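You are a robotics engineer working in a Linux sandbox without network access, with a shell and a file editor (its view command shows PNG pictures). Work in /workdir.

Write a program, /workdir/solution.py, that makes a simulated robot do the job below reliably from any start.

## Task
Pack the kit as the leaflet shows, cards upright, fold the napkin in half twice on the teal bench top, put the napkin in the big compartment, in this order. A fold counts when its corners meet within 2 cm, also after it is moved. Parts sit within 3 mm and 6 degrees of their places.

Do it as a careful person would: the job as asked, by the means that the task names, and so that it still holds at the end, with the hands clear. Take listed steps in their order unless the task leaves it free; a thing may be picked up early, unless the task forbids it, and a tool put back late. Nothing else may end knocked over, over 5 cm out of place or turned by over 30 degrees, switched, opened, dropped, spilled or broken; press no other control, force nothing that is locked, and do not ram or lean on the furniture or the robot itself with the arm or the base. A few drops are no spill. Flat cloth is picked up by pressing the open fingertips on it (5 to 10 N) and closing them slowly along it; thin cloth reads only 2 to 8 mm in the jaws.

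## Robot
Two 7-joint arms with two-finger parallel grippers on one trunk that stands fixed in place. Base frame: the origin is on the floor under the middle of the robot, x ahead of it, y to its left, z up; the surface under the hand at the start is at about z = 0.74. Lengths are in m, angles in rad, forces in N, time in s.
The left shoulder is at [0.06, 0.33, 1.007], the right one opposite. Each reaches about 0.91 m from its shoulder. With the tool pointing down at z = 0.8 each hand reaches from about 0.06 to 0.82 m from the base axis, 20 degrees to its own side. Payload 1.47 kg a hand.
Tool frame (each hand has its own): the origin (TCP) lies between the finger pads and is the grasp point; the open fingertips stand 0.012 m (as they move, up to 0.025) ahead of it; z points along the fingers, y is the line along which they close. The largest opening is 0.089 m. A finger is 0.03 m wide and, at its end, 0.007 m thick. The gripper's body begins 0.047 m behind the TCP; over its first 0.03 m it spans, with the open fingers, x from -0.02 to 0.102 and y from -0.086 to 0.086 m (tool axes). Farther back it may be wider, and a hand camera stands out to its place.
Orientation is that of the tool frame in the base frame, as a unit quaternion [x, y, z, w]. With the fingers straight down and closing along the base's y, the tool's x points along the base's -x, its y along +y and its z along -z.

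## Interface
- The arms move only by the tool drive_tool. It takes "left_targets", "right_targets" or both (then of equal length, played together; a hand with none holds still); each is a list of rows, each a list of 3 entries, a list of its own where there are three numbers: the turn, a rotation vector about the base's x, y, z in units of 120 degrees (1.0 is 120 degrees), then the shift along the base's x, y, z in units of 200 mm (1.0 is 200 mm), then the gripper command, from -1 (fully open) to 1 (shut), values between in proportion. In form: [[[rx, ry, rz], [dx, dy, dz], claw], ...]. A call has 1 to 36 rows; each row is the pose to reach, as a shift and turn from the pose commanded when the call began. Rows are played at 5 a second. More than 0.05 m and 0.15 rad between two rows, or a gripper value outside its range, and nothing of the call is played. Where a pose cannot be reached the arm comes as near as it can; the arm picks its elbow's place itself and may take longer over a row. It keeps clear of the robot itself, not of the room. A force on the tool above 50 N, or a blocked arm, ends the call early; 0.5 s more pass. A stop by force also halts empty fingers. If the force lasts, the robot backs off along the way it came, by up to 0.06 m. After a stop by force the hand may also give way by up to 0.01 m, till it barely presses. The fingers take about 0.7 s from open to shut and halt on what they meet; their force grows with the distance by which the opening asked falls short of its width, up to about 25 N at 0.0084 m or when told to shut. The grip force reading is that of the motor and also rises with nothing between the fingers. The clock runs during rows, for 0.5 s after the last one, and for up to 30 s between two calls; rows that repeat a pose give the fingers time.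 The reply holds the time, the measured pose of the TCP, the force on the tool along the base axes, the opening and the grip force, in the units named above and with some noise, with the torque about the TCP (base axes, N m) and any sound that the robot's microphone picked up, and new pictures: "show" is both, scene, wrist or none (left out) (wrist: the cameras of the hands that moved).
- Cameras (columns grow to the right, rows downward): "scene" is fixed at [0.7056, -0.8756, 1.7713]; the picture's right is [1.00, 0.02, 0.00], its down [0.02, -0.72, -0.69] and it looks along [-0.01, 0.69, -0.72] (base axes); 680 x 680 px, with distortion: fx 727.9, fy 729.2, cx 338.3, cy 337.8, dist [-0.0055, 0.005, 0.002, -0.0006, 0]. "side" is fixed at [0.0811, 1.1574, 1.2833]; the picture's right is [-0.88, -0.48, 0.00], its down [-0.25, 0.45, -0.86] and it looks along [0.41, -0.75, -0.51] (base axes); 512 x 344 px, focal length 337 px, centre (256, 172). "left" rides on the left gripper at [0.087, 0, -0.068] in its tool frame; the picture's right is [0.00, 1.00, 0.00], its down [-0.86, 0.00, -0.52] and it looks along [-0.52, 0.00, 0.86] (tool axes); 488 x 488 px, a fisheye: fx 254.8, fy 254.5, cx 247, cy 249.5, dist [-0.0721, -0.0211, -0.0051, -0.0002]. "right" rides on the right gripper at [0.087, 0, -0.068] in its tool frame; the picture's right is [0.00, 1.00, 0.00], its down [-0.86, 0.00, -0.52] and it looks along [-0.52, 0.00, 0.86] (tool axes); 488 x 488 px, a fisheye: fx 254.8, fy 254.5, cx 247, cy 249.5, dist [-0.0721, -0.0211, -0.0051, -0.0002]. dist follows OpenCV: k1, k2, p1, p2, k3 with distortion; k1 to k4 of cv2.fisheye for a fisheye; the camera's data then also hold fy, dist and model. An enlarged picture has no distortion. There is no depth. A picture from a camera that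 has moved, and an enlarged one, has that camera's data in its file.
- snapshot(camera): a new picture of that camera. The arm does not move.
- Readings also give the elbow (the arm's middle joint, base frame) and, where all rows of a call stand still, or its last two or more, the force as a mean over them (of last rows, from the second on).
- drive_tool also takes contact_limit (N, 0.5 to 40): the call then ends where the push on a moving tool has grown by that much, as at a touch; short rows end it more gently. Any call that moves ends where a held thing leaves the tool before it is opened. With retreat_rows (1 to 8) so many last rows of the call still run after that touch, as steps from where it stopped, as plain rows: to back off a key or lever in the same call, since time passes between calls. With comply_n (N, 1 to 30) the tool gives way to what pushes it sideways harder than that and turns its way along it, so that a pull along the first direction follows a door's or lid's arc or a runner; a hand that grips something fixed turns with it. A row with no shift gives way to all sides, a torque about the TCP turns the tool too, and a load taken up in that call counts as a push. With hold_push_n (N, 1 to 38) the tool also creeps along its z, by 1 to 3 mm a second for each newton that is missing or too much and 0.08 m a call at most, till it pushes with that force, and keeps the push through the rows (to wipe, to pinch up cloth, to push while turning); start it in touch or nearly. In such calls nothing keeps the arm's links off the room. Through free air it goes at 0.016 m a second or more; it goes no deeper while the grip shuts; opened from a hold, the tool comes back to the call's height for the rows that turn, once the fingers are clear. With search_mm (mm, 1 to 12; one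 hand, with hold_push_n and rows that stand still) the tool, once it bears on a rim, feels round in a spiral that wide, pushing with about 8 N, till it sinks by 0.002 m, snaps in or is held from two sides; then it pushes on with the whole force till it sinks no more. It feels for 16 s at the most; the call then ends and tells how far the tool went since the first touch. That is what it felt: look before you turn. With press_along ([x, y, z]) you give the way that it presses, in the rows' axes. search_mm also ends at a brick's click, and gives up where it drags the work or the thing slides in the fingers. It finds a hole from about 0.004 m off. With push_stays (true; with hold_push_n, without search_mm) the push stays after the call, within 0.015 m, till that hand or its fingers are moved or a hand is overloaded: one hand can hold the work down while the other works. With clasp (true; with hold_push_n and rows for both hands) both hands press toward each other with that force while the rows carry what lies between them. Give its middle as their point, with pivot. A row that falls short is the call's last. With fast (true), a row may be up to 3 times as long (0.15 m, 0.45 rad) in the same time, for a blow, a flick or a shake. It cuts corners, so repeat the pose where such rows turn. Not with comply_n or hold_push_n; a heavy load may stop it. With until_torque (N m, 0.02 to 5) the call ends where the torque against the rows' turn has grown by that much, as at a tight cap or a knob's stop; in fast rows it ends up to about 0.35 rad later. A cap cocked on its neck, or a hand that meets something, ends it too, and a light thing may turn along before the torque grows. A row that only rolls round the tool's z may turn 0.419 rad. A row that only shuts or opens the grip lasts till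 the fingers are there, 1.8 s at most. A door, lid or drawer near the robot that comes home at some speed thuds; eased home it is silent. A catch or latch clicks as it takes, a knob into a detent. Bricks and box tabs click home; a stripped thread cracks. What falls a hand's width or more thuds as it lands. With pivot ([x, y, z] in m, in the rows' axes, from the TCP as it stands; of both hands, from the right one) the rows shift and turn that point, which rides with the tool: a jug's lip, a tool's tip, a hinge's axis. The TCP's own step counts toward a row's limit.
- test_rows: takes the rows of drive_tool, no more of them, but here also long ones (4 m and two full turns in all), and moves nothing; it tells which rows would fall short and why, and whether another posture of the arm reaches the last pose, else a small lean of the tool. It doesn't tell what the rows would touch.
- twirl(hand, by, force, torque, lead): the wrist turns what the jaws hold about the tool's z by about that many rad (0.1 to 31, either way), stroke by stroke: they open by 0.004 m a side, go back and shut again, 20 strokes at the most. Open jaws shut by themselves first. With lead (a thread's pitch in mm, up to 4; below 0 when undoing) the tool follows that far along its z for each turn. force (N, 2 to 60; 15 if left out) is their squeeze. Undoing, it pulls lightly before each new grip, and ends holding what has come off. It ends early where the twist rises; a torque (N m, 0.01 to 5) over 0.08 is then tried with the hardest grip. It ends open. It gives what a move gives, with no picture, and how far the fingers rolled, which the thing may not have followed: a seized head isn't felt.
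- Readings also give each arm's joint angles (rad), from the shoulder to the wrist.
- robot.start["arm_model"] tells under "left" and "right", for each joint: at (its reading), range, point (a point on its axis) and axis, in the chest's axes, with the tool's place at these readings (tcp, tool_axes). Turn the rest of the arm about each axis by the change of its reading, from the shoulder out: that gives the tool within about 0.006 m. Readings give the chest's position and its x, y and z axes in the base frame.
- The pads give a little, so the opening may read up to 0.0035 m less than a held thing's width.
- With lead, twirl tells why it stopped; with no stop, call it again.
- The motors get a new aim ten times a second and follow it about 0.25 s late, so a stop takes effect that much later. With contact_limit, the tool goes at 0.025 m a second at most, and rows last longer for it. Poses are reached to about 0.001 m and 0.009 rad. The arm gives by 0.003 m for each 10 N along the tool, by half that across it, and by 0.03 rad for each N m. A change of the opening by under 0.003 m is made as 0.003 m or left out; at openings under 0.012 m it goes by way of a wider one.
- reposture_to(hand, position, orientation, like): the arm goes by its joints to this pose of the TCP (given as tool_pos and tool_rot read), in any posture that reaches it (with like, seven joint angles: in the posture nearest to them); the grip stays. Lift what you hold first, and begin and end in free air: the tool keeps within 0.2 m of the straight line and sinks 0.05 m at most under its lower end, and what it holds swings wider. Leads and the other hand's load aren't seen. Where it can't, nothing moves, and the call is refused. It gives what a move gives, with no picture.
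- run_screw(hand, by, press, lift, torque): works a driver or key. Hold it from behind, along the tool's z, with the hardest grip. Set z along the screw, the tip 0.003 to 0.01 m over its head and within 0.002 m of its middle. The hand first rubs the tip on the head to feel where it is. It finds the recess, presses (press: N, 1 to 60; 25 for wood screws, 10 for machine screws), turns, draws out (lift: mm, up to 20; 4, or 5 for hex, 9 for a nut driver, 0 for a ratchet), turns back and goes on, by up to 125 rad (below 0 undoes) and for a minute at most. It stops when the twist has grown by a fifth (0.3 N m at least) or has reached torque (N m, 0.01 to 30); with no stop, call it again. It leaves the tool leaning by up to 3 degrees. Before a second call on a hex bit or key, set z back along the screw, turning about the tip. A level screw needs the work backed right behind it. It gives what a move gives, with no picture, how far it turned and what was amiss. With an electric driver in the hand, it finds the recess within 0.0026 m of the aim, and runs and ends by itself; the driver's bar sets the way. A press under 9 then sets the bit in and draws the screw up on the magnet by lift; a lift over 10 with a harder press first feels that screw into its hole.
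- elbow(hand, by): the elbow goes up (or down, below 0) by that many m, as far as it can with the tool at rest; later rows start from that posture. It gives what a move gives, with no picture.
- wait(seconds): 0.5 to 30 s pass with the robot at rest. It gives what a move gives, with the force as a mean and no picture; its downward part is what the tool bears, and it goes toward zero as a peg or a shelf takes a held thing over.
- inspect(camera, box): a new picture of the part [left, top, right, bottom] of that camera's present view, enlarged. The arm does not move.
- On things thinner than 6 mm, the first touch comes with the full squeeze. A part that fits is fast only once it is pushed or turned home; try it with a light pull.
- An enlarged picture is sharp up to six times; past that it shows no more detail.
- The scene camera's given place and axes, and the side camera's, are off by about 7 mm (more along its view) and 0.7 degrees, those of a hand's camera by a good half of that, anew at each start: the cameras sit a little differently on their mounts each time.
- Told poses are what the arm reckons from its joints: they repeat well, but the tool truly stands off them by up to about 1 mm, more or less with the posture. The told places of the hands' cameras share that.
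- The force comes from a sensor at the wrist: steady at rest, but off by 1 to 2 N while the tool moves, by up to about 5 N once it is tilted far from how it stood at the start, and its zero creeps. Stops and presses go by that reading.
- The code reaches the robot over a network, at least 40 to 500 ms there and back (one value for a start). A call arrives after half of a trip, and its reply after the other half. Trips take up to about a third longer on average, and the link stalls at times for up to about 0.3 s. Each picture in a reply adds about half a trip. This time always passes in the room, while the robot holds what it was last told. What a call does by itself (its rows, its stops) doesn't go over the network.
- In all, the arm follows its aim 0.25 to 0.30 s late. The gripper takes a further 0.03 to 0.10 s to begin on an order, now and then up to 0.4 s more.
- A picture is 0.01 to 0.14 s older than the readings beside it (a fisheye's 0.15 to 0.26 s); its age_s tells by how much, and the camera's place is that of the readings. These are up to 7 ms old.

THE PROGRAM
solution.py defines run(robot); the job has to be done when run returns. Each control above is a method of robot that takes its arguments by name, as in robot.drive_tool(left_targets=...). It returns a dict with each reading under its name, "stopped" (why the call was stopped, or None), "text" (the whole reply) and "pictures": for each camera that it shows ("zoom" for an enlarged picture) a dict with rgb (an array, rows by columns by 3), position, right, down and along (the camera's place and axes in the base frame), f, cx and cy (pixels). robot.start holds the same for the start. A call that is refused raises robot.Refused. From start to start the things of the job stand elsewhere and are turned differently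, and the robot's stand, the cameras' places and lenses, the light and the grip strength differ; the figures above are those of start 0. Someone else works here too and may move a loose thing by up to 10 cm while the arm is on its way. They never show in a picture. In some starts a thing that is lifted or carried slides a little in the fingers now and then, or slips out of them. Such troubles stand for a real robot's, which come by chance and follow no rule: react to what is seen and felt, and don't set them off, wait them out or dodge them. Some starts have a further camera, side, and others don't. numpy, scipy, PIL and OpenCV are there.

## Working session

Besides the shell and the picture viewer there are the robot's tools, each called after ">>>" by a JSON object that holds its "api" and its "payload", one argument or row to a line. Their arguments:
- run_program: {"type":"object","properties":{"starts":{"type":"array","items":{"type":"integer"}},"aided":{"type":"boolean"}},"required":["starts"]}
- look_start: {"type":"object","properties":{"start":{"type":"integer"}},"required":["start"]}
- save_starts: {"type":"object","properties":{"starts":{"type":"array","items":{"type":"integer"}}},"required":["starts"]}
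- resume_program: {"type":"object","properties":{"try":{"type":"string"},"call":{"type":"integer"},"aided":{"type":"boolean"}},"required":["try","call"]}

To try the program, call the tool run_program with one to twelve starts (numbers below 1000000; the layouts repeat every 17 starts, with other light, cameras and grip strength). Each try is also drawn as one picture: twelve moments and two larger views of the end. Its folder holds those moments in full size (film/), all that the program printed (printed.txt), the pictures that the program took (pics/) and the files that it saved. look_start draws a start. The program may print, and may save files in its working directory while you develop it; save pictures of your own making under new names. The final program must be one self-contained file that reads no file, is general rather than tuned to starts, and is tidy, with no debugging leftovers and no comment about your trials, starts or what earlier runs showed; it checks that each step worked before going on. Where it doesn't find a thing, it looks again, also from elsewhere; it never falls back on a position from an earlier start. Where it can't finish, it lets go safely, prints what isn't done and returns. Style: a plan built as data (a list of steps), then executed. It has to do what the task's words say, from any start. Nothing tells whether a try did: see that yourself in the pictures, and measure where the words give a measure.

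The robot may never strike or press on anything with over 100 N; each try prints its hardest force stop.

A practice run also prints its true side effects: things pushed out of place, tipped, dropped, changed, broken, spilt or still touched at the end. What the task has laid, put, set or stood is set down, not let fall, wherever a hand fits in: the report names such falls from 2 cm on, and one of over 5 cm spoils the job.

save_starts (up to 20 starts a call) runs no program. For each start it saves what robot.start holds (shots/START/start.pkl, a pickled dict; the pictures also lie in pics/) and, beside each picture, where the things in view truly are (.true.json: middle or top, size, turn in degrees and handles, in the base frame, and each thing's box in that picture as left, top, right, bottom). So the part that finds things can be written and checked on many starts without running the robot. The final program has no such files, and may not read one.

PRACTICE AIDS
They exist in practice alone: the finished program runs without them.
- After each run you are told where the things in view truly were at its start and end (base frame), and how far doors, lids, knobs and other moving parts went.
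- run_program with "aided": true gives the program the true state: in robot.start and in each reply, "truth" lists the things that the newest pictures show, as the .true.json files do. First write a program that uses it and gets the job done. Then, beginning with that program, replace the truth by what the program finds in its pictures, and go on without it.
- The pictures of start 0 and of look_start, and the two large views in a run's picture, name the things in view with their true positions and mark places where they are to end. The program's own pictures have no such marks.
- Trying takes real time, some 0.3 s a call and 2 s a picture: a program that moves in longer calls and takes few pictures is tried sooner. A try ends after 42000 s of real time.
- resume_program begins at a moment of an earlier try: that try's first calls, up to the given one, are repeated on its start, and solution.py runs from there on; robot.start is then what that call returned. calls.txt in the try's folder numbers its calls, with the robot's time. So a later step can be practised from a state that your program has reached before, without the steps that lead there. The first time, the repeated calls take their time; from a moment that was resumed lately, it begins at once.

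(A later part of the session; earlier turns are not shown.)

```bash
cd /workdir && cat dev/p4_parts.py dev/p5_plan.py
```

```text
# ---------------------------------------------------------------- the parts

class Part:
    """A part of the kit. Its frame starts under its foot, and seat is that frame's place in the box.

    Each of its aspects is a way to rest: its pose over the ground, and the patches (height, colour, size)
    that it then shows from above. Its skin has rows of a point, its normal and the number of its colour.
    The fingers reach down to one of the heights in depths, each with its cost. It sinks by socket into its
    seat, the last of that by drop on its own where the fingers cannot follow.
    """

    def __init__(self, name, seat, socket, depths, patches, drop=0.0):
        self.name, self.seat, self.socket, self.depths, self.drop = name, seat, socket, depths, drop
        self.aspects = [(Pose(self.rest * UP), patches)]
        self.pose, self.packed = None, False

    def middle(self, pose=None):
        return (pose or self.pose)(self.height / 2 * UP)

    def grips(self):
        """The ways to hold it as it stands: (the tool's pose in its frame, the width held, how awkward that is)."""
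        for depth, shallow in self.depths.items():
            for yaw, width, awkward in self.holds(depth):
                for tilt in rad(np.arange(0, 56, 5)):
                    corner = tool(0 * UP, 0, tilt)([-0.015, 0, 0.023])
                    pose = upright(depth * UP, yaw) @ tool([-max(corner[0], 0), 0, -corner[2]], 0, tilt)
                    yield pose, width, awkward + shallow + ((tilt - rad(22)) / rad(20)) ** 2


class Round(Part):
    """A container, given in mm by its profile (r, z), its label's edges and its stripes (upper end, colour)."""

    rest, turns, sole = 0.0, rad(np.arange(0, 360, 10)), np.zeros((1, 3))

    def __init__(self, name, hole, profile, bands, stripes, depths, patches, drop=0.0):
        super().__init__(name, Pose([*HOLES[hole][:2], FLOOR]), TRAY - FLOOR, depths, patches, drop)
        self.r, self.z = np.array(profile, float).T * MM
        self.bands, self.height, self.girth = np.array(bands) * MM, self.z[-1], 2 * self.r.max()
        levels = np.union1d(self.z, np.arange(0.01, self.height, 0.01))
        self.cloud = np.vstack([ring(z * UP, self.radius(z), count=16)[:, :3] for z in levels])
        ends, self.colours = np.array([end for end, _ in stripes]) * MM, [colour for _, colour in stripes]
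        self.fallen = Pose([0, -self.height / 2, self.girth / 2], turn([-np.pi / 2, 0, 0]))
        self.aspects.append((self.fallen, list(map(self.stripe, [0, *ends], ends, self.colours))))
        levels = np.linspace(0.003, self.height - 0.003, 9)
        rings = [*zip(levels, self.radius(levels), -np.gradient(self.radius(levels), levels)),
                 (0, 0.7 * self.r[0], -99), (self.height, 0.7 * self.r[-1], 99)]
        self.skin = np.array([[*(z * UP + r * out), *unit(out + rise * UP), np.searchsorted(ends[:-1], z)]
                              for z, r, rise in rings for out in map(heading, rad(np.arange(0, 360, 36)) + 60 * z)])

    def radius(self, z):
        return np.interp(z, self.z, self.r, -1, -1)

    def stripe(self, low, high, colour):
        return 0.024, colour, [2 * self.radius((low + high) / 2), high - low], (low + high - self.height) / 2

    def holds(self, depth):
        return [(0.0, 2 * self.radius(np.linspace(depth, self.height, 40)).max(), 0)]

    def far_grips(self):
        """The ways to catch it as it stands with just the upper corners of the fingertips, which reach farthest."""
        height = max(self.depths) + 0.015
        for tilt in rad([50, 55, 60]):
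            for beyond, shallow in ((0.009, 0), (0.004, 3)):
                pose = tool([beyond, 0, height], 0, tilt) @ Pose([-0.015, 0, -0.022])
                yield pose, self.holds(height - 0.007)[0][1], shallow

    def low_grips(self, anywhere):
        """The ways to hold it as it lies: by its belly at any slant that clears the palm, or at or by its ends."""
        belly = self.z[self.r == self.r.max()].max()
        depths = [(max(belly - 0.028, 0.007), 0)] + [(0.0, 3), (belly - 0.014, 3)] * anywhere
        for beyond, shallow in ((0.011, 0), (0.005, 3)):
            for yaw in [0, np.pi] * anywhere:
                pose = Pose([beyond - 0.022, 0, self.height / 2], np.roll(np.eye(3), 1, 0))
                yield pose @ upright(0 * UP, yaw), self.height, 4 + shallow
            for tilt in rad(np.outer([-1, 1], np.arange(30, 141, 5)).ravel()):
                pad = tool(0 * UP, 0, tilt)(corners([-0.015, 0, -0.01], [0.015, 0, 0.022]))
                x = np.sign(tilt) * (beyond - (np.sign(tilt) * pad[:, 0]).max())
                for depth, aside in depths:
                    pose = tool([x, 0, depth - pad[:, 2].min()], 0, tilt)
                    if pose.inv()(self.cloud)[:, 2].min() > -0.042:
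                        yield pose, self.girth, shallow + aside

    def outline(self, eye, sunk=0.0):
        """The rings and flank lines that stand out from this place."""
        levels = np.concatenate([self.z, self.bands])
        slopes = np.diff(self.r) / np.diff(self.z)
        below, above = (np.array([1e3, *slopes, -1e3])[np.searchsorted(self.z, levels + step)]
                        for step in (-1e-6, 1e-6))
        rows = []
        for k, z in enumerate(levels):
            circle = ring(z * UP, self.radius(z), count=40)
            sight = eye.p - circle[:, :3]
            low, high = ((sight * circle[:, 6:9]).sum(1) > slope * sight[:, 2] for slope in (below[k], above[k]))
            rows.append(circle[low | high if k >= len(self.z) else (low != high) & (below[k] > above[k])])
        for k, slope in enumerate(slopes):
            share = (self.r[k] + slope * (eye.p[2] - self.z[k])) / (norm(eye.p[:2]) + 1e-9)
            for side in (-1, 1) if abs(share) < 0.9 else ():
                out = heading(bearing(eye.p) + side * np.arccos(share))
                rows.append(edge(*[self.r[j] * out + self.z[j] * UP for j in (k, k + 1)], out, step=0.0025))
        rows = np.vstack(rows)
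        rays = rows[:, None, :3] + unit(eye.p - rows[:, None, :3]) * np.arange(0.002, 0.11, 0.003)[:, None]
        return rows[(norm(rays[..., :2], axis=-1) > self.radius(rays[..., 2]) - 0.0003).all(1) & (rows[:, 2] >= sunk)]


class Flat(Part):
    """A card or board that stands in a rack, with its x along its length."""

    rest, turns = 0.004, (0.0, np.pi)

    def __init__(self, name, place, size, mouth, colour, depths, patches):
        super().__init__(name, upright(place, np.pi / 2), mouth - place[2], depths, patches)
        self.length, self.thickness, self.height = np.array(size) * MM
        self.girth, self.colours = self.height, [colour]
        self.sole = np.array([[-0.5, 0, 0], [0.5, 0, 0]]) * self.length
        self.cloud = np.array([[x, y * self.thickness / 2, z] for y in (-1, 1)
                               for x in np.linspace(-0.5, 0.5, size[0] // 6) * self.length
                               for z in np.linspace(0, self.height, 5)])
        self.rack = self.cloud[::5] * [1 + 0.014 / self.length, 0.032 / self.thickness, 0] + (RACK - self.rest) * UP
        shares = np.linspace(-0.44, 0.44, 6)
        self.skin = np.array([[*((np.add(share, 0.5 * UP)) * size * MM), *np.trunc(2 * np.array(share)), 0]
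                              for side in (-0.5, 0.5) for one in shares
                              for share in [(side, 0, one), (one, 0, side)] + [(one, side, other) for other in shares]])

    def holds(self, _):
        by_faces = [(yaw, self.thickness, 0) for yaw in (0, np.pi)]
        return by_faces + [(yaw, self.length, 1) for yaw in (-np.pi / 2, np.pi / 2) if self.length < 0.07]

    def low_grips(self):
        """The ways to hold it by two edges as it lies, with the fingertips about level with its lower face."""
        spans = [(0, self.height, self.length)] + [(np.pi / 2, self.length, self.height)] * (self.length < 0.07)
        for (yaw, width, other), face, end in product(spans, (-1, 1), (0, np.pi)):
            lying = Pose(self.height / 2 * UP, turn([face * np.pi / 2, 0, 0])) @ upright(0 * UP, yaw + end)
            for share, tilt, (beyond, shallow) in product((0, -0.17, 0.17, -0.3, 0.3), rad([15, 22, 30, -15, -22, -30]),
                                                          ((0.003, 0), (-0.0003, 2), (-0.002, 5))):
                pose = lying @ tips_at([share * other, 0, -self.thickness / 2 - beyond], 0, tilt, width)
                yield pose, width, 10 * abs(share) + (tilt / rad(12)) ** 2 + shallow

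    def right_way_up(self, views, pose):
        """The pose turned in its plane so that the foot is the edge with no print along it."""
        def busy(pose):
            return sample(tones(view)[..., 2], view.project(pose(margin))).std(1).mean()

        view = max(views, key=lambda view: abs(unit(view.eye.p - pose.p) @ pose.R[:, 1]))
        margin = np.array([[[x * self.length, 0, z] for x in np.linspace(-0.3, 0.3, 60)] for z in (0.008, 0.01, 0.012)])
        middle, steps = Pose(self.height / 2 * UP), 4 if self.length < 0.07 else 2
        return min((pose @ middle.nudged([0, 0, 0, 0, 2 * np.pi * k / steps, 0]) @ middle.inv() for k in range(steps)),
                   key=busy)

    def outline(self, eye, sunk=0.0):
        """The edges between the faces that are seen from this place and those that are not."""
        half = np.array([self.length, self.thickness, self.height - sunk]) / 2
        middle, rows = (sunk + half[2]) * UP, []
        for axes in (np.roll(np.eye(3), k, 0) for k in range(3)):
            for one, other in (axes[1:] * [[a], [b]] for a in (-1, 1) for b in (-1, 1)):
                centre = middle + half * (one + other)
                if ((eye.p - centre) @ one > 0) != ((eye.p - centre) @ other > 0):
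                    reach = half * axes[0] - 0.0005 * axes[0]
                    rows.append(edge(centre - reach, centre + reach, unit(one + other),
                                     step=np.clip(norm(reach) / 15, 0.0003, 0.004)))
        return np.vstack(rows)


def kit():
    """The parts in the leaflet's order."""
    def jar(name, hole, cap, spice):
        return Round(name, hole, [(15, 0), (15, 48), (13, 53), (14.4, 54.5), (14.4, 65), (13.6, 66)], [29, 39.6],
                     [(29, spice), (40, LABEL), (54, spice), (66, cap)], {0.033: 0, 0.042: 1}, [(0.065, cap, [0.029])])

    return [
        Flat('divider', (GUIDE_LINE, 0, FLOOR), (218, 6, 46), RIM, FOREST, {0.02: 0},
             [(height, FOREST, [0.218, 0.008]) for height in (0.03, 0.046)]),
        Round('garlic bulb', 0, [(15, 0), (18, 5.5), (19.3, 9), (19.5, 19.5), (17, 27.5), (10, 36), (4, 42), (3, 52)],
              [], [(52, IVORY)], {0.011: 0, 0.016: 4}, [(0.022, IVORY, [0.037])], drop=0.0105),
        Round('salt pot', 1, [(20, 0), (20, 56.5), (19, 58)], [25, 41.8, 50],
              [(25, BLUE), (42, LABEL), (50, BLUE), (58, PAPER)], {0.026: 0, 0.034: 1}, [(0.057, WHITE, [0.04])]),
        Round('vinegar bottle', 2, [(18, 0), (18, 66), (14, 77), (8.2, 85), (7.7, 96), (9, 97), (9, 107)], [29, 55],
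              [(29, MALT), (55, LABEL), (96, MALT), (107, GOLD)], {0.088: 0},
              [(0.105, GOLD, [0.018]), (0.072, AMBER, [0.034])]),
        Round('tamper', 3, [(16.5, 0), (16.5, 31.5), (9, 42), (8.4, 69), (11, 83), (6, 90)], [],
              [(90, WOOD)], {0.062: 0}, [(0.084, WOOD, [0.021]), (0.025, WOOD, [0.033])]),
        jar('dill jar', 4, GREEN, DILL),
        jar('mustard jar', 5, YELLOW, MUSTARD),
        jar('chilli jar', 6, RED, CHILLI),
        jar('peppercorn jar', 7, BLACK, PEPPER),
        Flat('gift card', (SLOT_LINE, SLOTS[0][0], 0.004), (90, 3, 58), RACK, PAPER, {0.035: 0},
             [(height, PAPER, [0.09, 0.006]) for height in (0.03, 0.055)]),
        Flat('price ticket', (SLOT_LINE, SLOTS[1][0], 0.004), (48, 4, 50), RACK, SLATE, {0.0345: 0},
             [(0.015, WALNUT, [0.06, 0.032]), (0.048, BLACK, [0.048, 0.006])])]


# ---------------------------------------------------------------- finding the parts

def hidden_from(view, place, others):
    """The pixels where the hand or a part that is nearer than this place may be in the way."""
    nearer = [other for other in others if norm(other.pose.p - view.eye.p) < norm(place - view.eye.p)]
    return cover(view, [other.pose(other.cloud) for other in nearer], gripper_mask(view))


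def locate(part, views, pose, reaches, others=(), sunk=None, lean=0.0):
    """Lays the part's outline onto the pictures; gives its pose and the share that was met."""
    sunk = sunk or (RACK - part.rest if part.rest and pose.stands else 0.0)
    terms = [(view, hidden_from(view, pose.p, others), lambda eye: part.outline(eye, sunk),
              lambda x, view=view: pose.nudged(x).inv() @ view.eye) for view in views]
    spread = [0.01, 0.01, 0, lean, 0] if pose.stands else [0.005, 0.005, 0.005, 0.12, 0.12]
    x, met, count = fit(terms, np.array([*spread, 0.1 * bool(part.rest)]) + 1e-6, reaches)
    return pose.nudged(x), met * (count > 12)


def locate_near(part, views, pose, reaches, others=(), lean=0.0):
    """The same, tried again from starts that are turned and shifted, and end for end if a container lies."""
    results = []
    for start in [pose] if pose.stands or part.rest else [pose, pose.nudged([0, 0, part.height, 0, np.pi, 0])]:
        best = locate(part, views, start, reaches, others, lean=lean)
        for axis, step in ([(5, 0.1)] * bool(part.rest) + [(1, 0.004)] if pose.stands else [(2, 0.003)]) + [(0, 0.005)]:
            middle = best[0]
            for k in (-1, 1, -2, 2, -3, 3):
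                if best[1] < (0.8 if pose.stands and not part.rest else 0.98):
                    found = locate(part, views, middle.nudged(k * step * np.eye(6)[axis]), reaches, others, lean=lean)
                    best = found if found[1] > best[1] + 0.02 else best
        results.append(best)
    return max(results, key=lambda found: found[1])


def colouring(part, views, poses, others=(), sunk=0.0):
    """From 0 to 1 for each pose, how well the pictures show the part's colours there, and a change round its outline."""
    skin, sums = part.skin[part.skin[:, 2] >= sunk], 0
    points, normals = np.array([(pose(skin[:, :3]), skin[:, 3:6] @ pose.R.T) for pose in poses]).swapaxes(0, 1)
    colours = np.array(part.colours)[skin[:, 6].astype(int)]
    for view in views:
        hidden, facing = hidden_from(view, poses[0].p, others), (unit(view.eye.p - points) * normals).sum(-1)
        on, off = view.project([points, points + 0.005 * normals])
        own, beyond, within = sample(tones(view), np.array([on, off, 1.8 * on - 0.8 * off]))
        seen, free = (view.inside(pixels) & (sample(hidden, pixels) == 0) for pixels in (on, off))
        alike = 0.7 * np.exp(-(((beyond - within) / [0.08, 0.08, 0.3]) ** 2).sum(-1)) + 0.3 * likeness(beyond, colours)
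        front, rim = np.maximum(facing - 0.2, 0), free & (abs(facing) < 0.35)
        sums += np.sum([front * seen * likeness(own, colours), front * (0.75 * seen + 0.25), rim * (1 - alike), rim], -1)
    return sums[0] / (sums[1] + 1) * sums[2] / (sums[3] + 1)


def grope(part, views, middle, others, seed=0):
    """The pose about this middle, in whatever attitude, at which the part's colours are met best."""
    random = np.random.default_rng(seed)
    middles, turns = random.normal(middle, 0.01, (400, 3)), Rotation.from_quat(random.normal(size=(400, 4)))
    for scale in np.geomspace(1, 0.15, 9):
        poses = [Pose(p - part.height / 2 * R[:, 2], R) for p, R in zip(middles, turns.as_matrix())]
        buried = np.maximum(0, [BENCH - pose(part.cloud)[:, 2].min() for pose in poses])
        best = np.tile(np.argsort(20 * buried - colouring(part, views, poses, others))[:12], 10)
        steps = random.normal(0, scale, (120, 6)) * (np.arange(120) >= 12)[:, None]
        middles, turns = middles[best] + 0.005 * steps[:, :3], Rotation.from_rotvec(0.25 * steps[:, 3:]) * turns[best]
    return poses[best[0]]


def levelled(part, pose, room):
    """The pose made exactly upright or flat if it nearly is, and then set on the ground if it nearly is."""
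    middle = part.middle(pose)
    axis = pose.R[:, 2] if pose.stands or not part.rest else pose.R[:, 1] * np.sign(pose.R[2, 1])
    if axis[2] > (0.99 if pose.stands else 0.997):
        pose = Pose(middle, turn(np.cross(axis, UP))) @ (pose + -middle)
    above = pose(part.cloud)[:, 2].min() - room.ground(middle) - part.rest * pose.stands
    return pose + -above * UP * (-0.005 < above < 0.002)


def rate(part, views, pose, others):
    """Fits the part from a rough pose; gives how well its outline and colours are then met, from 0 to 2, and the pose."""
    pose, met = locate(part, views, pose, (0.005, 0.003, 0.002), others)
    return met + colouring(part, views, [pose], others, RACK * bool(part.rest and pose.stands))[0], pose


def spot_parts(parts, views, room, lost):
    """Finds the unpacked parts by colour and outline, and gives those not found.

    Once a part has been lost, the others may have been knocked over, and it may itself rest in any attitude.
    """
    def nearest(place):
        return sorted(views, key=lambda view: norm(view.eye.p - place))[:4]

    chart = Chart(views, (0.2, room.box.p[1] - 0.56), (1.02, room.box.p[1] + 0.15))
    missing, packed = ([part for part in parts if part.packed == state] for state in (False, True))
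    ground, starts = room.ground(chart.grid), []
    for part in missing:
        starts += [(part, spot.at_height(room.ground(spot.p)) @ rest)
                   for rest, patches in part.aspects[:2 if lost else 1]
                   for spot, colour in chart.guesses(patches, 3, ground < BENCH + 0.01) if colour > 0.1]
    for height in (0.006, 0.025, 0.045) if lost else ():
        starts += [(lost, grope(lost, nearest(spot.p), spot.p + height * UP, packed))
                   for spot, colour in chart.guesses([(height, lost.colours[0], [lost.girth])], 3) if colour > 0.05]
    guesses, taken = [(*rate(part, nearest(pose.p), pose, packed), part) for part, pose in starts], list(packed)
    for score, pose, part in sorted(guesses, key=lambda guess: -guess[0]):
        if part in missing and score > 0.7 and all(norm(part.middle(pose) - other.middle()) > 0.025 for other in taken):
            part.pose = levelled(part, locate_near(part, nearest(pose.p), pose, (0.004, 0.003, 0.002), packed)[0], room)
            missing.remove(part)
            taken.append(part)
    spot_parts.guesses = guesses  # dev
    return missing


# ---------------------------------------------------------------- choosing a grasp

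def box_cloud():
    """Points on the box's walls and guide posts."""
    lines = []
    for x0, x1, y, z in ((-0.166, 0.18, 0.118, RIM), (-0.1578, 0.1722, 0.11, RIM), (-0.1578, 0.1722, 0.11, 0.028)):
        loop = np.array([[x0, -y, z], [x1, -y, z], [x1, y, z], [x0, y, z]])
        lines += [edge(a, b, UP)[:, :3] for a, b in zip(loop, np.roll(loop, 1, 0))]
    return np.vstack(lines + [corners([0.047, -0.1045, RIM], [0.064, 0.1045, RIM])])


BOX_CLOUD = box_cloud()
# Halves of the gripper's tapering body, of the block on its back and of its camera, each from corner to corner.
HAND_LUMPS = MM * np.array([[[-23, 0, -77], [23, 50, -47]], [[-31, 0, -110], [31, 56, -77]],
                            [[-40, 0, -300], [40, 60, -110]], [[-56, 0, -132], [0, 16, -85]],
                            [[0, 0, -125], [108, 18, -50]]])


class Room:
    """What a hand has to keep clear of: the bench, the box and points on the things about."""

    def __init__(self, box, points):
        self.box, self.points = box, points

    def near(self, pose):
        return Room(self.box, self.points[norm(self.points - pose.p, axis=1) < 0.33])

    def ground(self, points):
        """The height of the bench, the box's floor or its tray under each point."""
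        x, y, _ = np.moveaxis(self.box.inv()(points), -1, 0)
        return BENCH + ((abs(x - 0.007) < 0.17) & (abs(y) < 0.115)) * np.where(x > GUIDE_LINE + 0.003, TRAY, FLOOR)

    def gaps(self, pose, width, opening):
        """How far a hand is from the things and from the ground, while its fingers move between two widths."""
        inner, outer, tip = width / 2, opening / 2, max(fingertip(width), fingertip(opening))
        low, high = np.array([[[-0.015, inner, tip - 0.04], [0.015, outer + 0.007, tip]],
                              [[-0.009, inner, tip - 0.05], [0.009, outer + 0.015, tip - 0.01]],
                              [[-0.018, inner, -0.06], [0.018, outer + 0.04, tip - 0.037]],
                              [[-0.007, 0, -0.095], [0.007, outer + 0.045, -0.06]], *HAND_LUMPS]).transpose(1, 0, 2)
        local = pose.inv()(self.points)[:, None]
        local[..., 1] = abs(local[..., 1])
        hull = pose(np.where(corners([0, 0, 0], [1, 1, 1])[:, None],
                             high, low * [1, 0, 1] - high * [0, 1, 0]).reshape(-1, 3))
        return (norm(np.maximum(0, np.maximum(low - local, local - high)), axis=-1).min(initial=1.0),
                (hull[:, 2] - self.ground(hull)).min())


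class Stance:
    """One way for a hand to stand at a part, with its cost."""

    def __init__(self, hand, pose, grip, width, play, room):
        self.hand, self.pose, self.tool, self.width, self.room = hand, pose, pose @ grip, width, room
        self.opening = max(width + 2 * play, 0.013)
        self.cost = np.inf
        swing, spare = hand.arm.swing(self.tool), hand.arm.spare(self.tool)
        if abs(swing) < rad(115) and spare > 0.005 and self.tool.R[2, 2] < -0.25 and self.opening < OPEN:
            gap, above = room.gaps(self.tool, width, self.opening)
            play = min(play, 0.004)
            if gap > 0.4 * play and above > 0:
                self.cost = ((swing / rad(50)) ** 2 + 10 * self.tool.R[2, 1] ** 2
                             + 8 * max(0, 1 - gap / (2 * play)) ** 2 + 4 * max(0, 1 - spare / 0.03) ** 2)

    @cached_property
    def strain(self):
        """The further cost of a posture with the wrist nearly straight, twisted, or folded close to the trunk."""
        joints = self.hand.arm.posture(self.tool)
        if joints is None or self.tool([0, 0, -0.25])[0] < 0.2:
            return np.inf
        wrist = self.hand.arm.forward(joints)[1][5]
        if norm(self.room.points - wrist, axis=1).min(initial=wrist[2] - BENCH) < 0.065:
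            return np.inf
        return 30 * max(0, 0.3 - joints[5]) + 20 * max(0, abs(joints[4]) - 1.3) + 8 * max(0, joints[3] - 2.3)


def stances(hand, part, pose, grip, width, play, room):
    """The cheapest stances that hold the part at this pose with this grip, turned in any way that its shape allows."""
    every = [Stance(hand, pose @ upright(0 * UP, yaw), grip, width, play, room) for yaw in part.turns]
    return sorted((stance for stance in every if stance.cost < np.inf), key=lambda stance: stance.cost)[:8]


def choose(hands, part, grips, goal, room, skew):
    """The best pair of stances, with one grip, to take the part where it is and to set it at the goal; and their cost.

    A lying part may be taken askew, from a wider opening: the closing fingers turn it about its middle.
    """
    middle = part.pose(part.height / 2 * UP)
    start = upright(middle, skew) @ (part.pose + -middle)
    options, here, there = [], room.near(start), room.near(goal)
    for hand, (grip, width, awkward) in product(hands, grips):
        takes = stances(hand, part, start, grip, width, 0.004 + 0.03 * abs(skew), here)
        sets = stances(hand, part, goal, grip, width, 0.0018, there) if takes else []
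        options += [(awkward + take.cost + put.cost + (hand.side > 0), take, put) for take in takes for put in sets]
    best = None, None, np.inf
    for cost, take, put in sorted(options, key=lambda option: option[0]):
        if cost < best[2] and cost + take.strain < best[2] and cost + take.strain + put.strain < best[2]:
            best = take, put, cost + take.strain + put.strain
    return best
```

```bash
cd /workdir && cat dev/p0_base.py dev/p1_hand.py
```

```text
"""Packs the pickling kit as its leaflet shows, folds the napkin twice and lays it in the big compartment.

Everything is found with the hand cameras, which are first calibrated on the box. make_plan lists the steps.
"""
from functools import cached_property, lru_cache
from itertools import product

import cv2
import numpy as np
from scipy.spatial.transform import Rotation

HANDS = ('left', 'right')
BENCH = 0.74
MM = 0.001
UP = np.array([0.0, 0.0, 1.0])
EYE = np.array([0.087, 0.0, -0.068])      # the hand camera in the tool frame
GAZE = np.array([-0.516, 0.0, 0.857])     # its line of sight
OPEN = 0.0887
CRUISE = BENCH + 0.2                      # the TCP's least height on its way
rad = np.radians
norm = np.linalg.norm


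class Trouble(Exception):
    """A step that cannot be finished."""


class Slipped(Trouble):
    """What was held has left the fingers."""


class Moved(Trouble):
    """A thing is no longer where it was seen."""


# ---------------------------------------------------------------- geometry

def turn(vector):
    return cv2.Rodrigues(np.array(vector, float))[0]


def turn_of(matrix):
    return Rotation.from_matrix(matrix).as_rotvec()


def wrap(angle, period=2 * np.pi):
    return (angle + period / 2) % period - period / 2


def heading(angle):
    return np.array([np.cos(angle), np.sin(angle), 0.0])


def bearing(vector):
    return np.arctan2(vector[1], vector[0])


def unit(vectors):
    return vectors / (norm(vectors, axis=-1, keepdims=True) + 1e-12)


class Pose:
    """A place and an attitude; pose @ other chains two, pose(points) maps points."""

    def __init__(self, p=(0, 0, 0), R=np.eye(3)):
        self.p, self.R = np.array(p, float), np.array(R, float)

    def __matmul__(self, other):
        return Pose(self(other.p), self.R @ other.R)

    def __call__(self, points):
        return np.asarray(points, float) @ self.R.T + self.p

    def __add__(self, shift):
        return Pose(self.p + shift, self.R)

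    def inv(self):
        return Pose(-self.p @ self.R, self.R.T)

    def nudged(self, x):
        """Shifted by x[:3] and turned by x[3:], both in its own axes."""
        return self @ Pose(x[:3], turn(x[3:6]))

    def at_height(self, z):
        return Pose([self.p[0], self.p[1], z], self.R)

    def toward(self, other, share):
        return Pose(self.p + share * (other.p - self.p), turn(share * turn_of(other.R @ self.R.T)) @ self.R)

    def gap(self, other):
        return norm(other.p - self.p), norm(turn_of(other.R @ self.R.T))

    @property
    def yaw(self):
        return bearing(self.R[:, 0])

    @property
    def stands(self):
        return self.R[2, 2] > 0.99


def upright(p, yaw=0.0):
    return Pose(p, turn([0, 0, yaw]))


def tool(p, yaw, tilt=0.0):
    """A tool pose: the camera stands out toward yaw, and the fingers lean that way by tilt."""
    return Pose(p, turn([0, 0, yaw]) @ turn([0, -tilt, 0]) @ np.diag([1.0, -1.0, -1.0]))


def viewpoint(target, yaw, tilt, distance):
    """The tool pose whose camera looks straight at the target."""
    R = tool(target, yaw, tilt).R
    return Pose(np.asarray(target) - R @ (GAZE * distance + EYE), R)


def overhead(target, yaw, height, tilt=0.17):
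    """The tool pose whose camera stands straight over the target."""
    R = tool(target, yaw, tilt).R
    return Pose(np.asarray(target) + height * UP - R @ EYE, R)


def corners(low, high):
    return np.array([[x, y, z] for x in (low[0], high[0]) for y in (low[1], high[1]) for z in (low[2], high[2])])


# ---------------------------------------------------------------- cameras

class View:
    """A picture, its lens, the poses of the camera and of the hand, and that camera's latest whole picture."""

    def __init__(self, data, width=OPEN):
        self.rgb = data['rgb']
        u, _, vt = np.linalg.svd(np.array([data['right'], data['down'], data['along']], float).T)
        self.told = self.eye = Pose(data['position'], u @ vt)
        self.f = np.array([data['f'], data.get('fy', data['f'])])
        self.c = np.array([data['cx'], data['cy']]) - 0.5
        self.model, self.k = data.get('model'), data.get('dist')
        self.tcp, self.width, self.wide = None, width, self

    def bend(self, angle):
        a2 = angle * angle
        return angle * (1 + a2 * (self.k[0] + a2 * (self.k[1] + a2 * (self.k[2] + a2 * self.k[3]))))

    def project(self, points, eye=None):
        eye = eye or self.eye
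        local = (np.asarray(points, float) - eye.p) @ eye.R
        xy, z = local[..., :2], local[..., 2:]
        if self.model == 'fisheye':
            r = norm(xy, axis=-1, keepdims=True) + 1e-12
            return xy / r * self.bend(np.minimum(np.arctan2(r, z), 1.35)) * self.f + self.c
        return xy / np.maximum(z, 1e-4) * self.f + self.c

    def inside(self, pixels, margin=3):
        ok = (pixels.min(-1) > margin) & (pixels[..., 0] < self.rgb.shape[1] - 1 - margin)
        ok &= pixels[..., 1] < self.rgb.shape[0] - 1 - margin
        return ok & (norm(pixels - self.c, axis=-1) < 236 - margin) if self.model == 'fisheye' else ok


def sample(image, pixels):
    """The image's values at an array of pixel positions."""
    flat = np.clip(pixels, -9, 9000).reshape(-1, 2).astype(np.float32)
    count = len(flat)
    flat = np.concatenate([flat, np.zeros((-count % 1024 or 1024, 2), np.float32)]).reshape(-1, 1024, 2)
    values = cv2.remap(image, flat, None, cv2.INTER_LINEAR)
    return values.reshape(-1, *image.shape[2:])[:count].reshape(*pixels.shape[:-1], *image.shape[2:])


# ---------------------------------------------------------------- arms

class Linkage:
    """The joints of one arm, to tell which poses it reaches and in which posture."""

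    def __init__(self, model, chest):
        self.zero = np.array(model['at'])
        self.limits = np.array(model['range'])
        self.points = chest(model['point'])
        self.axes = unit(np.array(model['axis'])) @ chest.R.T
        self.tcp = chest @ Pose(model['tcp'], np.array(model['tool_axes']).T)
        self.shoulder = self.points[0]

    def forward(self, joints):
        """The tool's pose, and the points and axes of the joints."""
        R, p, points, axes = np.eye(3), np.zeros(3), [], []
        for point, axis, angle in zip(self.points, self.axes, joints - self.zero):
            points.append(R @ point + p)
            axes.append(R @ axis)
            R = R @ turn(axis * angle)
            p = points[-1] - R @ point
        return Pose(p, R) @ self.tcp, np.array(points), np.array(axes)

    def spare(self, pose):
        """How much reach is left at this pose, with the wrist on the shoulder's side."""
        way = self.shoulder - pose([0, 0, -0.247])
        along = way @ pose.R[:, 2]
        return 0.649 - np.hypot(along, norm(way - along * pose.R[:, 2]) - 0.076)

    def azimuth(self, point):
        return bearing(np.asarray(point) - self.shoulder)

    def eased(self, pose, spare=0.015):
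        """The pose, leaning about the fingertips away from the shoulder as far as the reach needs."""
        tips, leaning = pose([0, 0, 0.023]), pose
        axis = heading(self.azimuth(pose.p) - np.pi / 2)
        for angle in np.arange(0.01, 0.9, 0.01):
            if self.spare(leaning) >= spare:
                break
            leaning = Pose(tips, turn(angle * axis)) @ (pose + -tips)
        return leaning

    def swing(self, pose):
        """How far the hand is turned from pointing its camera away from the shoulder."""
        return wrap(pose.yaw - self.azimuth(pose.p))

    def posture(self, pose):
        """Joint angles for the pose with the elbow up and the wrist unflipped, or None."""
        start = self.azimuth(pose.p)
        joints = np.array([start * self.axes[0, 2], 0.2, 0, 1.6, 0, 1.2, -self.swing(pose)])
        weights = np.array([1, 1, 0.6, 1, 0.6, 1, 1.5])
        for step in range(70):
            now, points, axes = self.forward(joints)
            error = np.concatenate([pose.p - now.p, 0.3 * turn_of(pose.R @ now.R.T)])
            if step > 35 and norm(error) < 1e-4:
                inside = (joints > self.limits[:, 0] + 0.12) & (joints < self.limits[:, 1] - 0.12)
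                return joints if inside.all() else None
            J = np.vstack([np.cross(axes, now.p - points).T, 0.3 * axes.T]) * weights
            inverse = J.T @ np.linalg.inv(J @ J.T + 2e-4 * np.eye(6))
            wish = -0.3 * joints * [0, 0, 1, 0, 1, 0, 0] * (step < 35)
            change = weights * (inverse @ (error - J @ wish) + wish)
            joints = joints + change * min(1, 0.3 / (abs(change).max() + 1e-9))
        return None


def claw_for(width):
    return float(np.clip(1 - 2 * width / 0.0893, -1, 1))


def easing(count):
    shares = np.arange(1, count + 1) / count
    return shares - 0.2 * np.sin(2 * np.pi * shares) / (2 * np.pi)


def between(start, goals, pace, arm=0.2):
    """Poses from start through the goals, at most pace apart, easing in and out of each leg."""
    poses = []
    for goal in goals:
        length, angle = start.gap(goal)
        count = int(np.ceil(1.2 * max(length / pace, angle / min(0.14, pace / arm), 1e-6)))
        poses += [start.toward(goal, share) for share in easing(count)]
        start = goal
    return poses


def row(start, pose, claw):
    return [(turn_of(pose.R @ start.R.T) / rad(120)).tolist(), ((pose.p - start.p) / 0.2).tolist(), float(claw)]


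class Hand:
    """One arm with its gripper and camera."""

    def __init__(self, rig, name):
        start = rig.robot.start
        self.rig, self.robot, self.name = rig, rig.robot, name
        chest = Pose(start['chest position'], np.array(start['chest axes']).T)
        self.arm = Linkage(start['arm_model'][name], chest)
        self.side = 1 if name == 'left' else -1
        self.rest = tool([0.4, 0.6 * self.side, 1.05], 0.6 * self.side, 0.1)
        self.claw = -1.0
        self.wide = View(start['pictures'][name])
        self.mount = self.pose.inv() @ self.wide.told
        self.fix = np.zeros(6)

    def read(self, what):
        return np.array(self.rig.reading[f'{self.name}_{what}'])

    @property
    def pose(self):
        return Pose(self.read('tool_pos'), Rotation.from_quat(self.read('tool_rot')).as_matrix())

    @property
    def width(self):
        return float(self.read('gripper_width'))

    def play(self, poses, claws=None, **options):
        return self.rig.play({self: poses}, {self: claws} if claws is not None else {}, **options)

    def move(self, *goals, pace=0.045, hold=0, **options):
        return self.play(between(self.pose, goals, pace) + [goals[-1]] * hold, **options)

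    def route(self, goal, height=CRUISE):
        """Three stations to the goal: up clear of the bench, half way round, and over the goal."""
        first, last = (pose.at_height(max(pose.p[2], height)) for pose in (self.pose, goal))
        half = first.toward(last, 0.5)
        swings = self.arm.swing(first), self.arm.swing(last)
        if abs(swings[0] - swings[1]) > 2:
            half = tool(half.p, self.arm.azimuth(half.p) + np.mean(swings))
        return [self.arm.eased(pose) for pose in (first, half, last)]

    def travel(self, stations, pace=0.045):
        """Goes through the stations in short legs, and undoes any twist that the upper arm gathers on the way."""
        for station in stations:
            start = self.pose
            count = int(start.gap(station)[0] / 0.22) + 1
            for k in range(count):
                pose = self.arm.eased(start.toward(station, (k + 1) / count))
                stopped = self.move(pose, pace=pace)
                if self.wound and 'left the tool' not in (stopped or ''):
                    stopped = self.unwind(pose)
                if stopped and 'out of reach' not in stopped:
                    return stopped
        return stopped

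    def go(self, goal, hold=0):
        """Takes the empty hand to the goal over the tops of things."""
        self.travel(self.route(goal))
        return self.move(goal, hold=hold)

    def rise(self):
        self.move(self.arm.eased(self.pose + 0.06 * UP, 0.003), pace=0.02, hold=1)

    @property
    def wound(self):
        joints = self.read('joint angles')
        return abs(joints[2]) > (1.0 if joints[1] < 0.3 else 1.6) or abs(joints[4]) > 2.1

    def unwind(self, goal):
        """Rises, takes a plain posture well over the goal, and comes down on it."""
        high = self.arm.eased(goal.at_height(max(goal.p[2], BENCH + 0.27)))
        self.move(self.arm.eased(self.pose.at_height(high.p[2])))
        before = self.read('joint angles')  # dev
        dev_ok = self.reposture(high)
        say(' UNWIND', self.name, dev_ok, np.degrees(before).round(), np.degrees(self.read('joint angles')).round())
        return self.move(high, goal)

    def grip(self, width):
        """Sets the opening; a width of 0 squeezes with the full force."""
        return self.rig.grip([self], width)

    def reposture(self, pose):
        joints = self.arm.posture(pose)
        if joints is None:
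            return False
        try:
            self.rig.note(self.robot.reposture_to(
                hand=self.name, position=pose.p.tolist(), like=joints.tolist(),
                orientation=Rotation.from_matrix(pose.R).as_quat().tolist()))
        except self.robot.Refused:
            return False
        return True

    def park(self):
        if self.pose.gap(self.rest)[0] > 0.02:
            self.go(self.rest)

    def look(self, points=None, pad=5):
        """A new picture from this hand: the whole fisheye, or enlarged round the points."""
        if points is None:
            data = self.rig.note(self.robot.snapshot(camera=self.name))['pictures'][self.name]
        else:
            pixels = self.wide.project(points, (self.pose @ self.mount).nudged(self.fix))
            middle = np.clip((pixels.min(0) + pixels.max(0)) / 2, 60, 428)
            half = np.clip(np.ptp(pixels, axis=0).max() / 2 + pad, 30, 150)
            box = np.clip([middle - half, middle + half], 0, 488).ravel().astype(int).tolist()
            data = self.rig.note(self.robot.inspect(camera=self.name, box=box))['pictures']['zoom']
        view = View(data, self.width)
        view.tcp = view.told @ self.mount.inv()
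        view.eye = view.told.nudged(self.fix)
        self.wide = view.wide = view if points is None else self.wide
        return view


class Rig:
    """The robot with its latest readings."""

    def __init__(self, robot):
        self.robot, self.reading = robot, dict(robot.start)
        self.left, self.right = self.hands = [Hand(self, name) for name in HANDS]

    def other(self, hand):
        return self.left if hand is self.right else self.right

    def note(self, reply):
        self.reading.update(reply)
        return reply

    def play(self, paths, claws, **options):
        """Drives each hand through its poses, one a row; tells why that ended early, if it did."""
        starts = {hand: hand.pose for hand in paths}
        steps = {hand: [(starts[hand], hand.claw)] for hand in paths}
        for k, poses in enumerate(zip(*paths.values())):
            gaps = np.array([steps[hand][-1][0].gap(pose) for hand, pose in zip(paths, poses)])
            count = int((gaps / [0.049, 0.147]).max()) + 1
            for hand, pose in zip(paths, poses):
                last, claw = steps[hand][-1][0], claws[hand][k] if hand in claws else hand.claw
                steps[hand] += [(last.toward(pose, (j + 1) / count), claw) for j in range(count)]
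        for first in range(1, max(map(len, steps.values())), 36):
            rows = {}
            for hand in paths:
                part = steps[hand][first:first + 36]
                rows[hand.name + '_targets'] = [row(starts[hand], pose, claw) for pose, claw in part]
                starts[hand], hand.claw = part[-1]
            reply = self.note(self.robot.drive_tool(**rows, **options))
            short = [str(value) for key, value in reply.items() if 'out of reach' in key]
            if reply['stopped'] or short:
                return reply['stopped'] or 'out of reach: ' + short[0]
        return None

    def move(self, goals, pace=0.045, hold=0, **options):
        """Moves the hands together, each through its own list of goals."""
        paths = {hand: [hand.pose] for hand in goals}
        for leg in zip(*goals.values()):
            count = max(len(between(paths[hand][-1], [goal], pace)) for hand, goal in zip(goals, leg))
            for hand, goal in zip(goals, leg):
                paths[hand] += [paths[hand][-1].toward(goal, share) for share in easing(count)]
        return self.play({hand: path[1:] + path[-1:] * hold for hand, path in paths.items()}, {}, **options)

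    def go(self, goals, hold=0):
        """Takes the hands to their goals over the tops of things."""
        return self.move({hand: hand.route(goal) + [goal] for hand, goal in goals.items()}, hold=hold)

    def grip(self, hands, width, rows=2):
        return self.play({hand: [hand.pose] * rows for hand in hands},
                         {hand: [claw_for(width)] * rows for hand in hands})

    def carry(self, grips, frames):
        """Takes the hands along with a moving frame, in which grips gives their poses."""
        return self.play({hand: [hand.arm.eased(frame @ grip) for frame in frames] for hand, grip in grips.items()}, {})

    def wake(self):
        for hand in self.hands:
            hand.reposture(hand.rest)

    def withdraw(self):
        """Sets down whatever the hands still hold, lets go of it, and parks them."""
        holding = [hand for hand in self.hands if hand.claw > 0.95 and hand.width > 0.001]
        if holding:
            drop = min(hand.pose.p[2] for hand in holding) - BENCH - 0.03
            self.move({hand: [hand.pose + -max(drop, 0.001) * UP] for hand in holding}, pace=0.006, contact_limit=4)
        for hand in holding:
            hand.grip(min(hand.width + 0.012, OPEN))
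        for hand in self.hands:
            hand.park()
```

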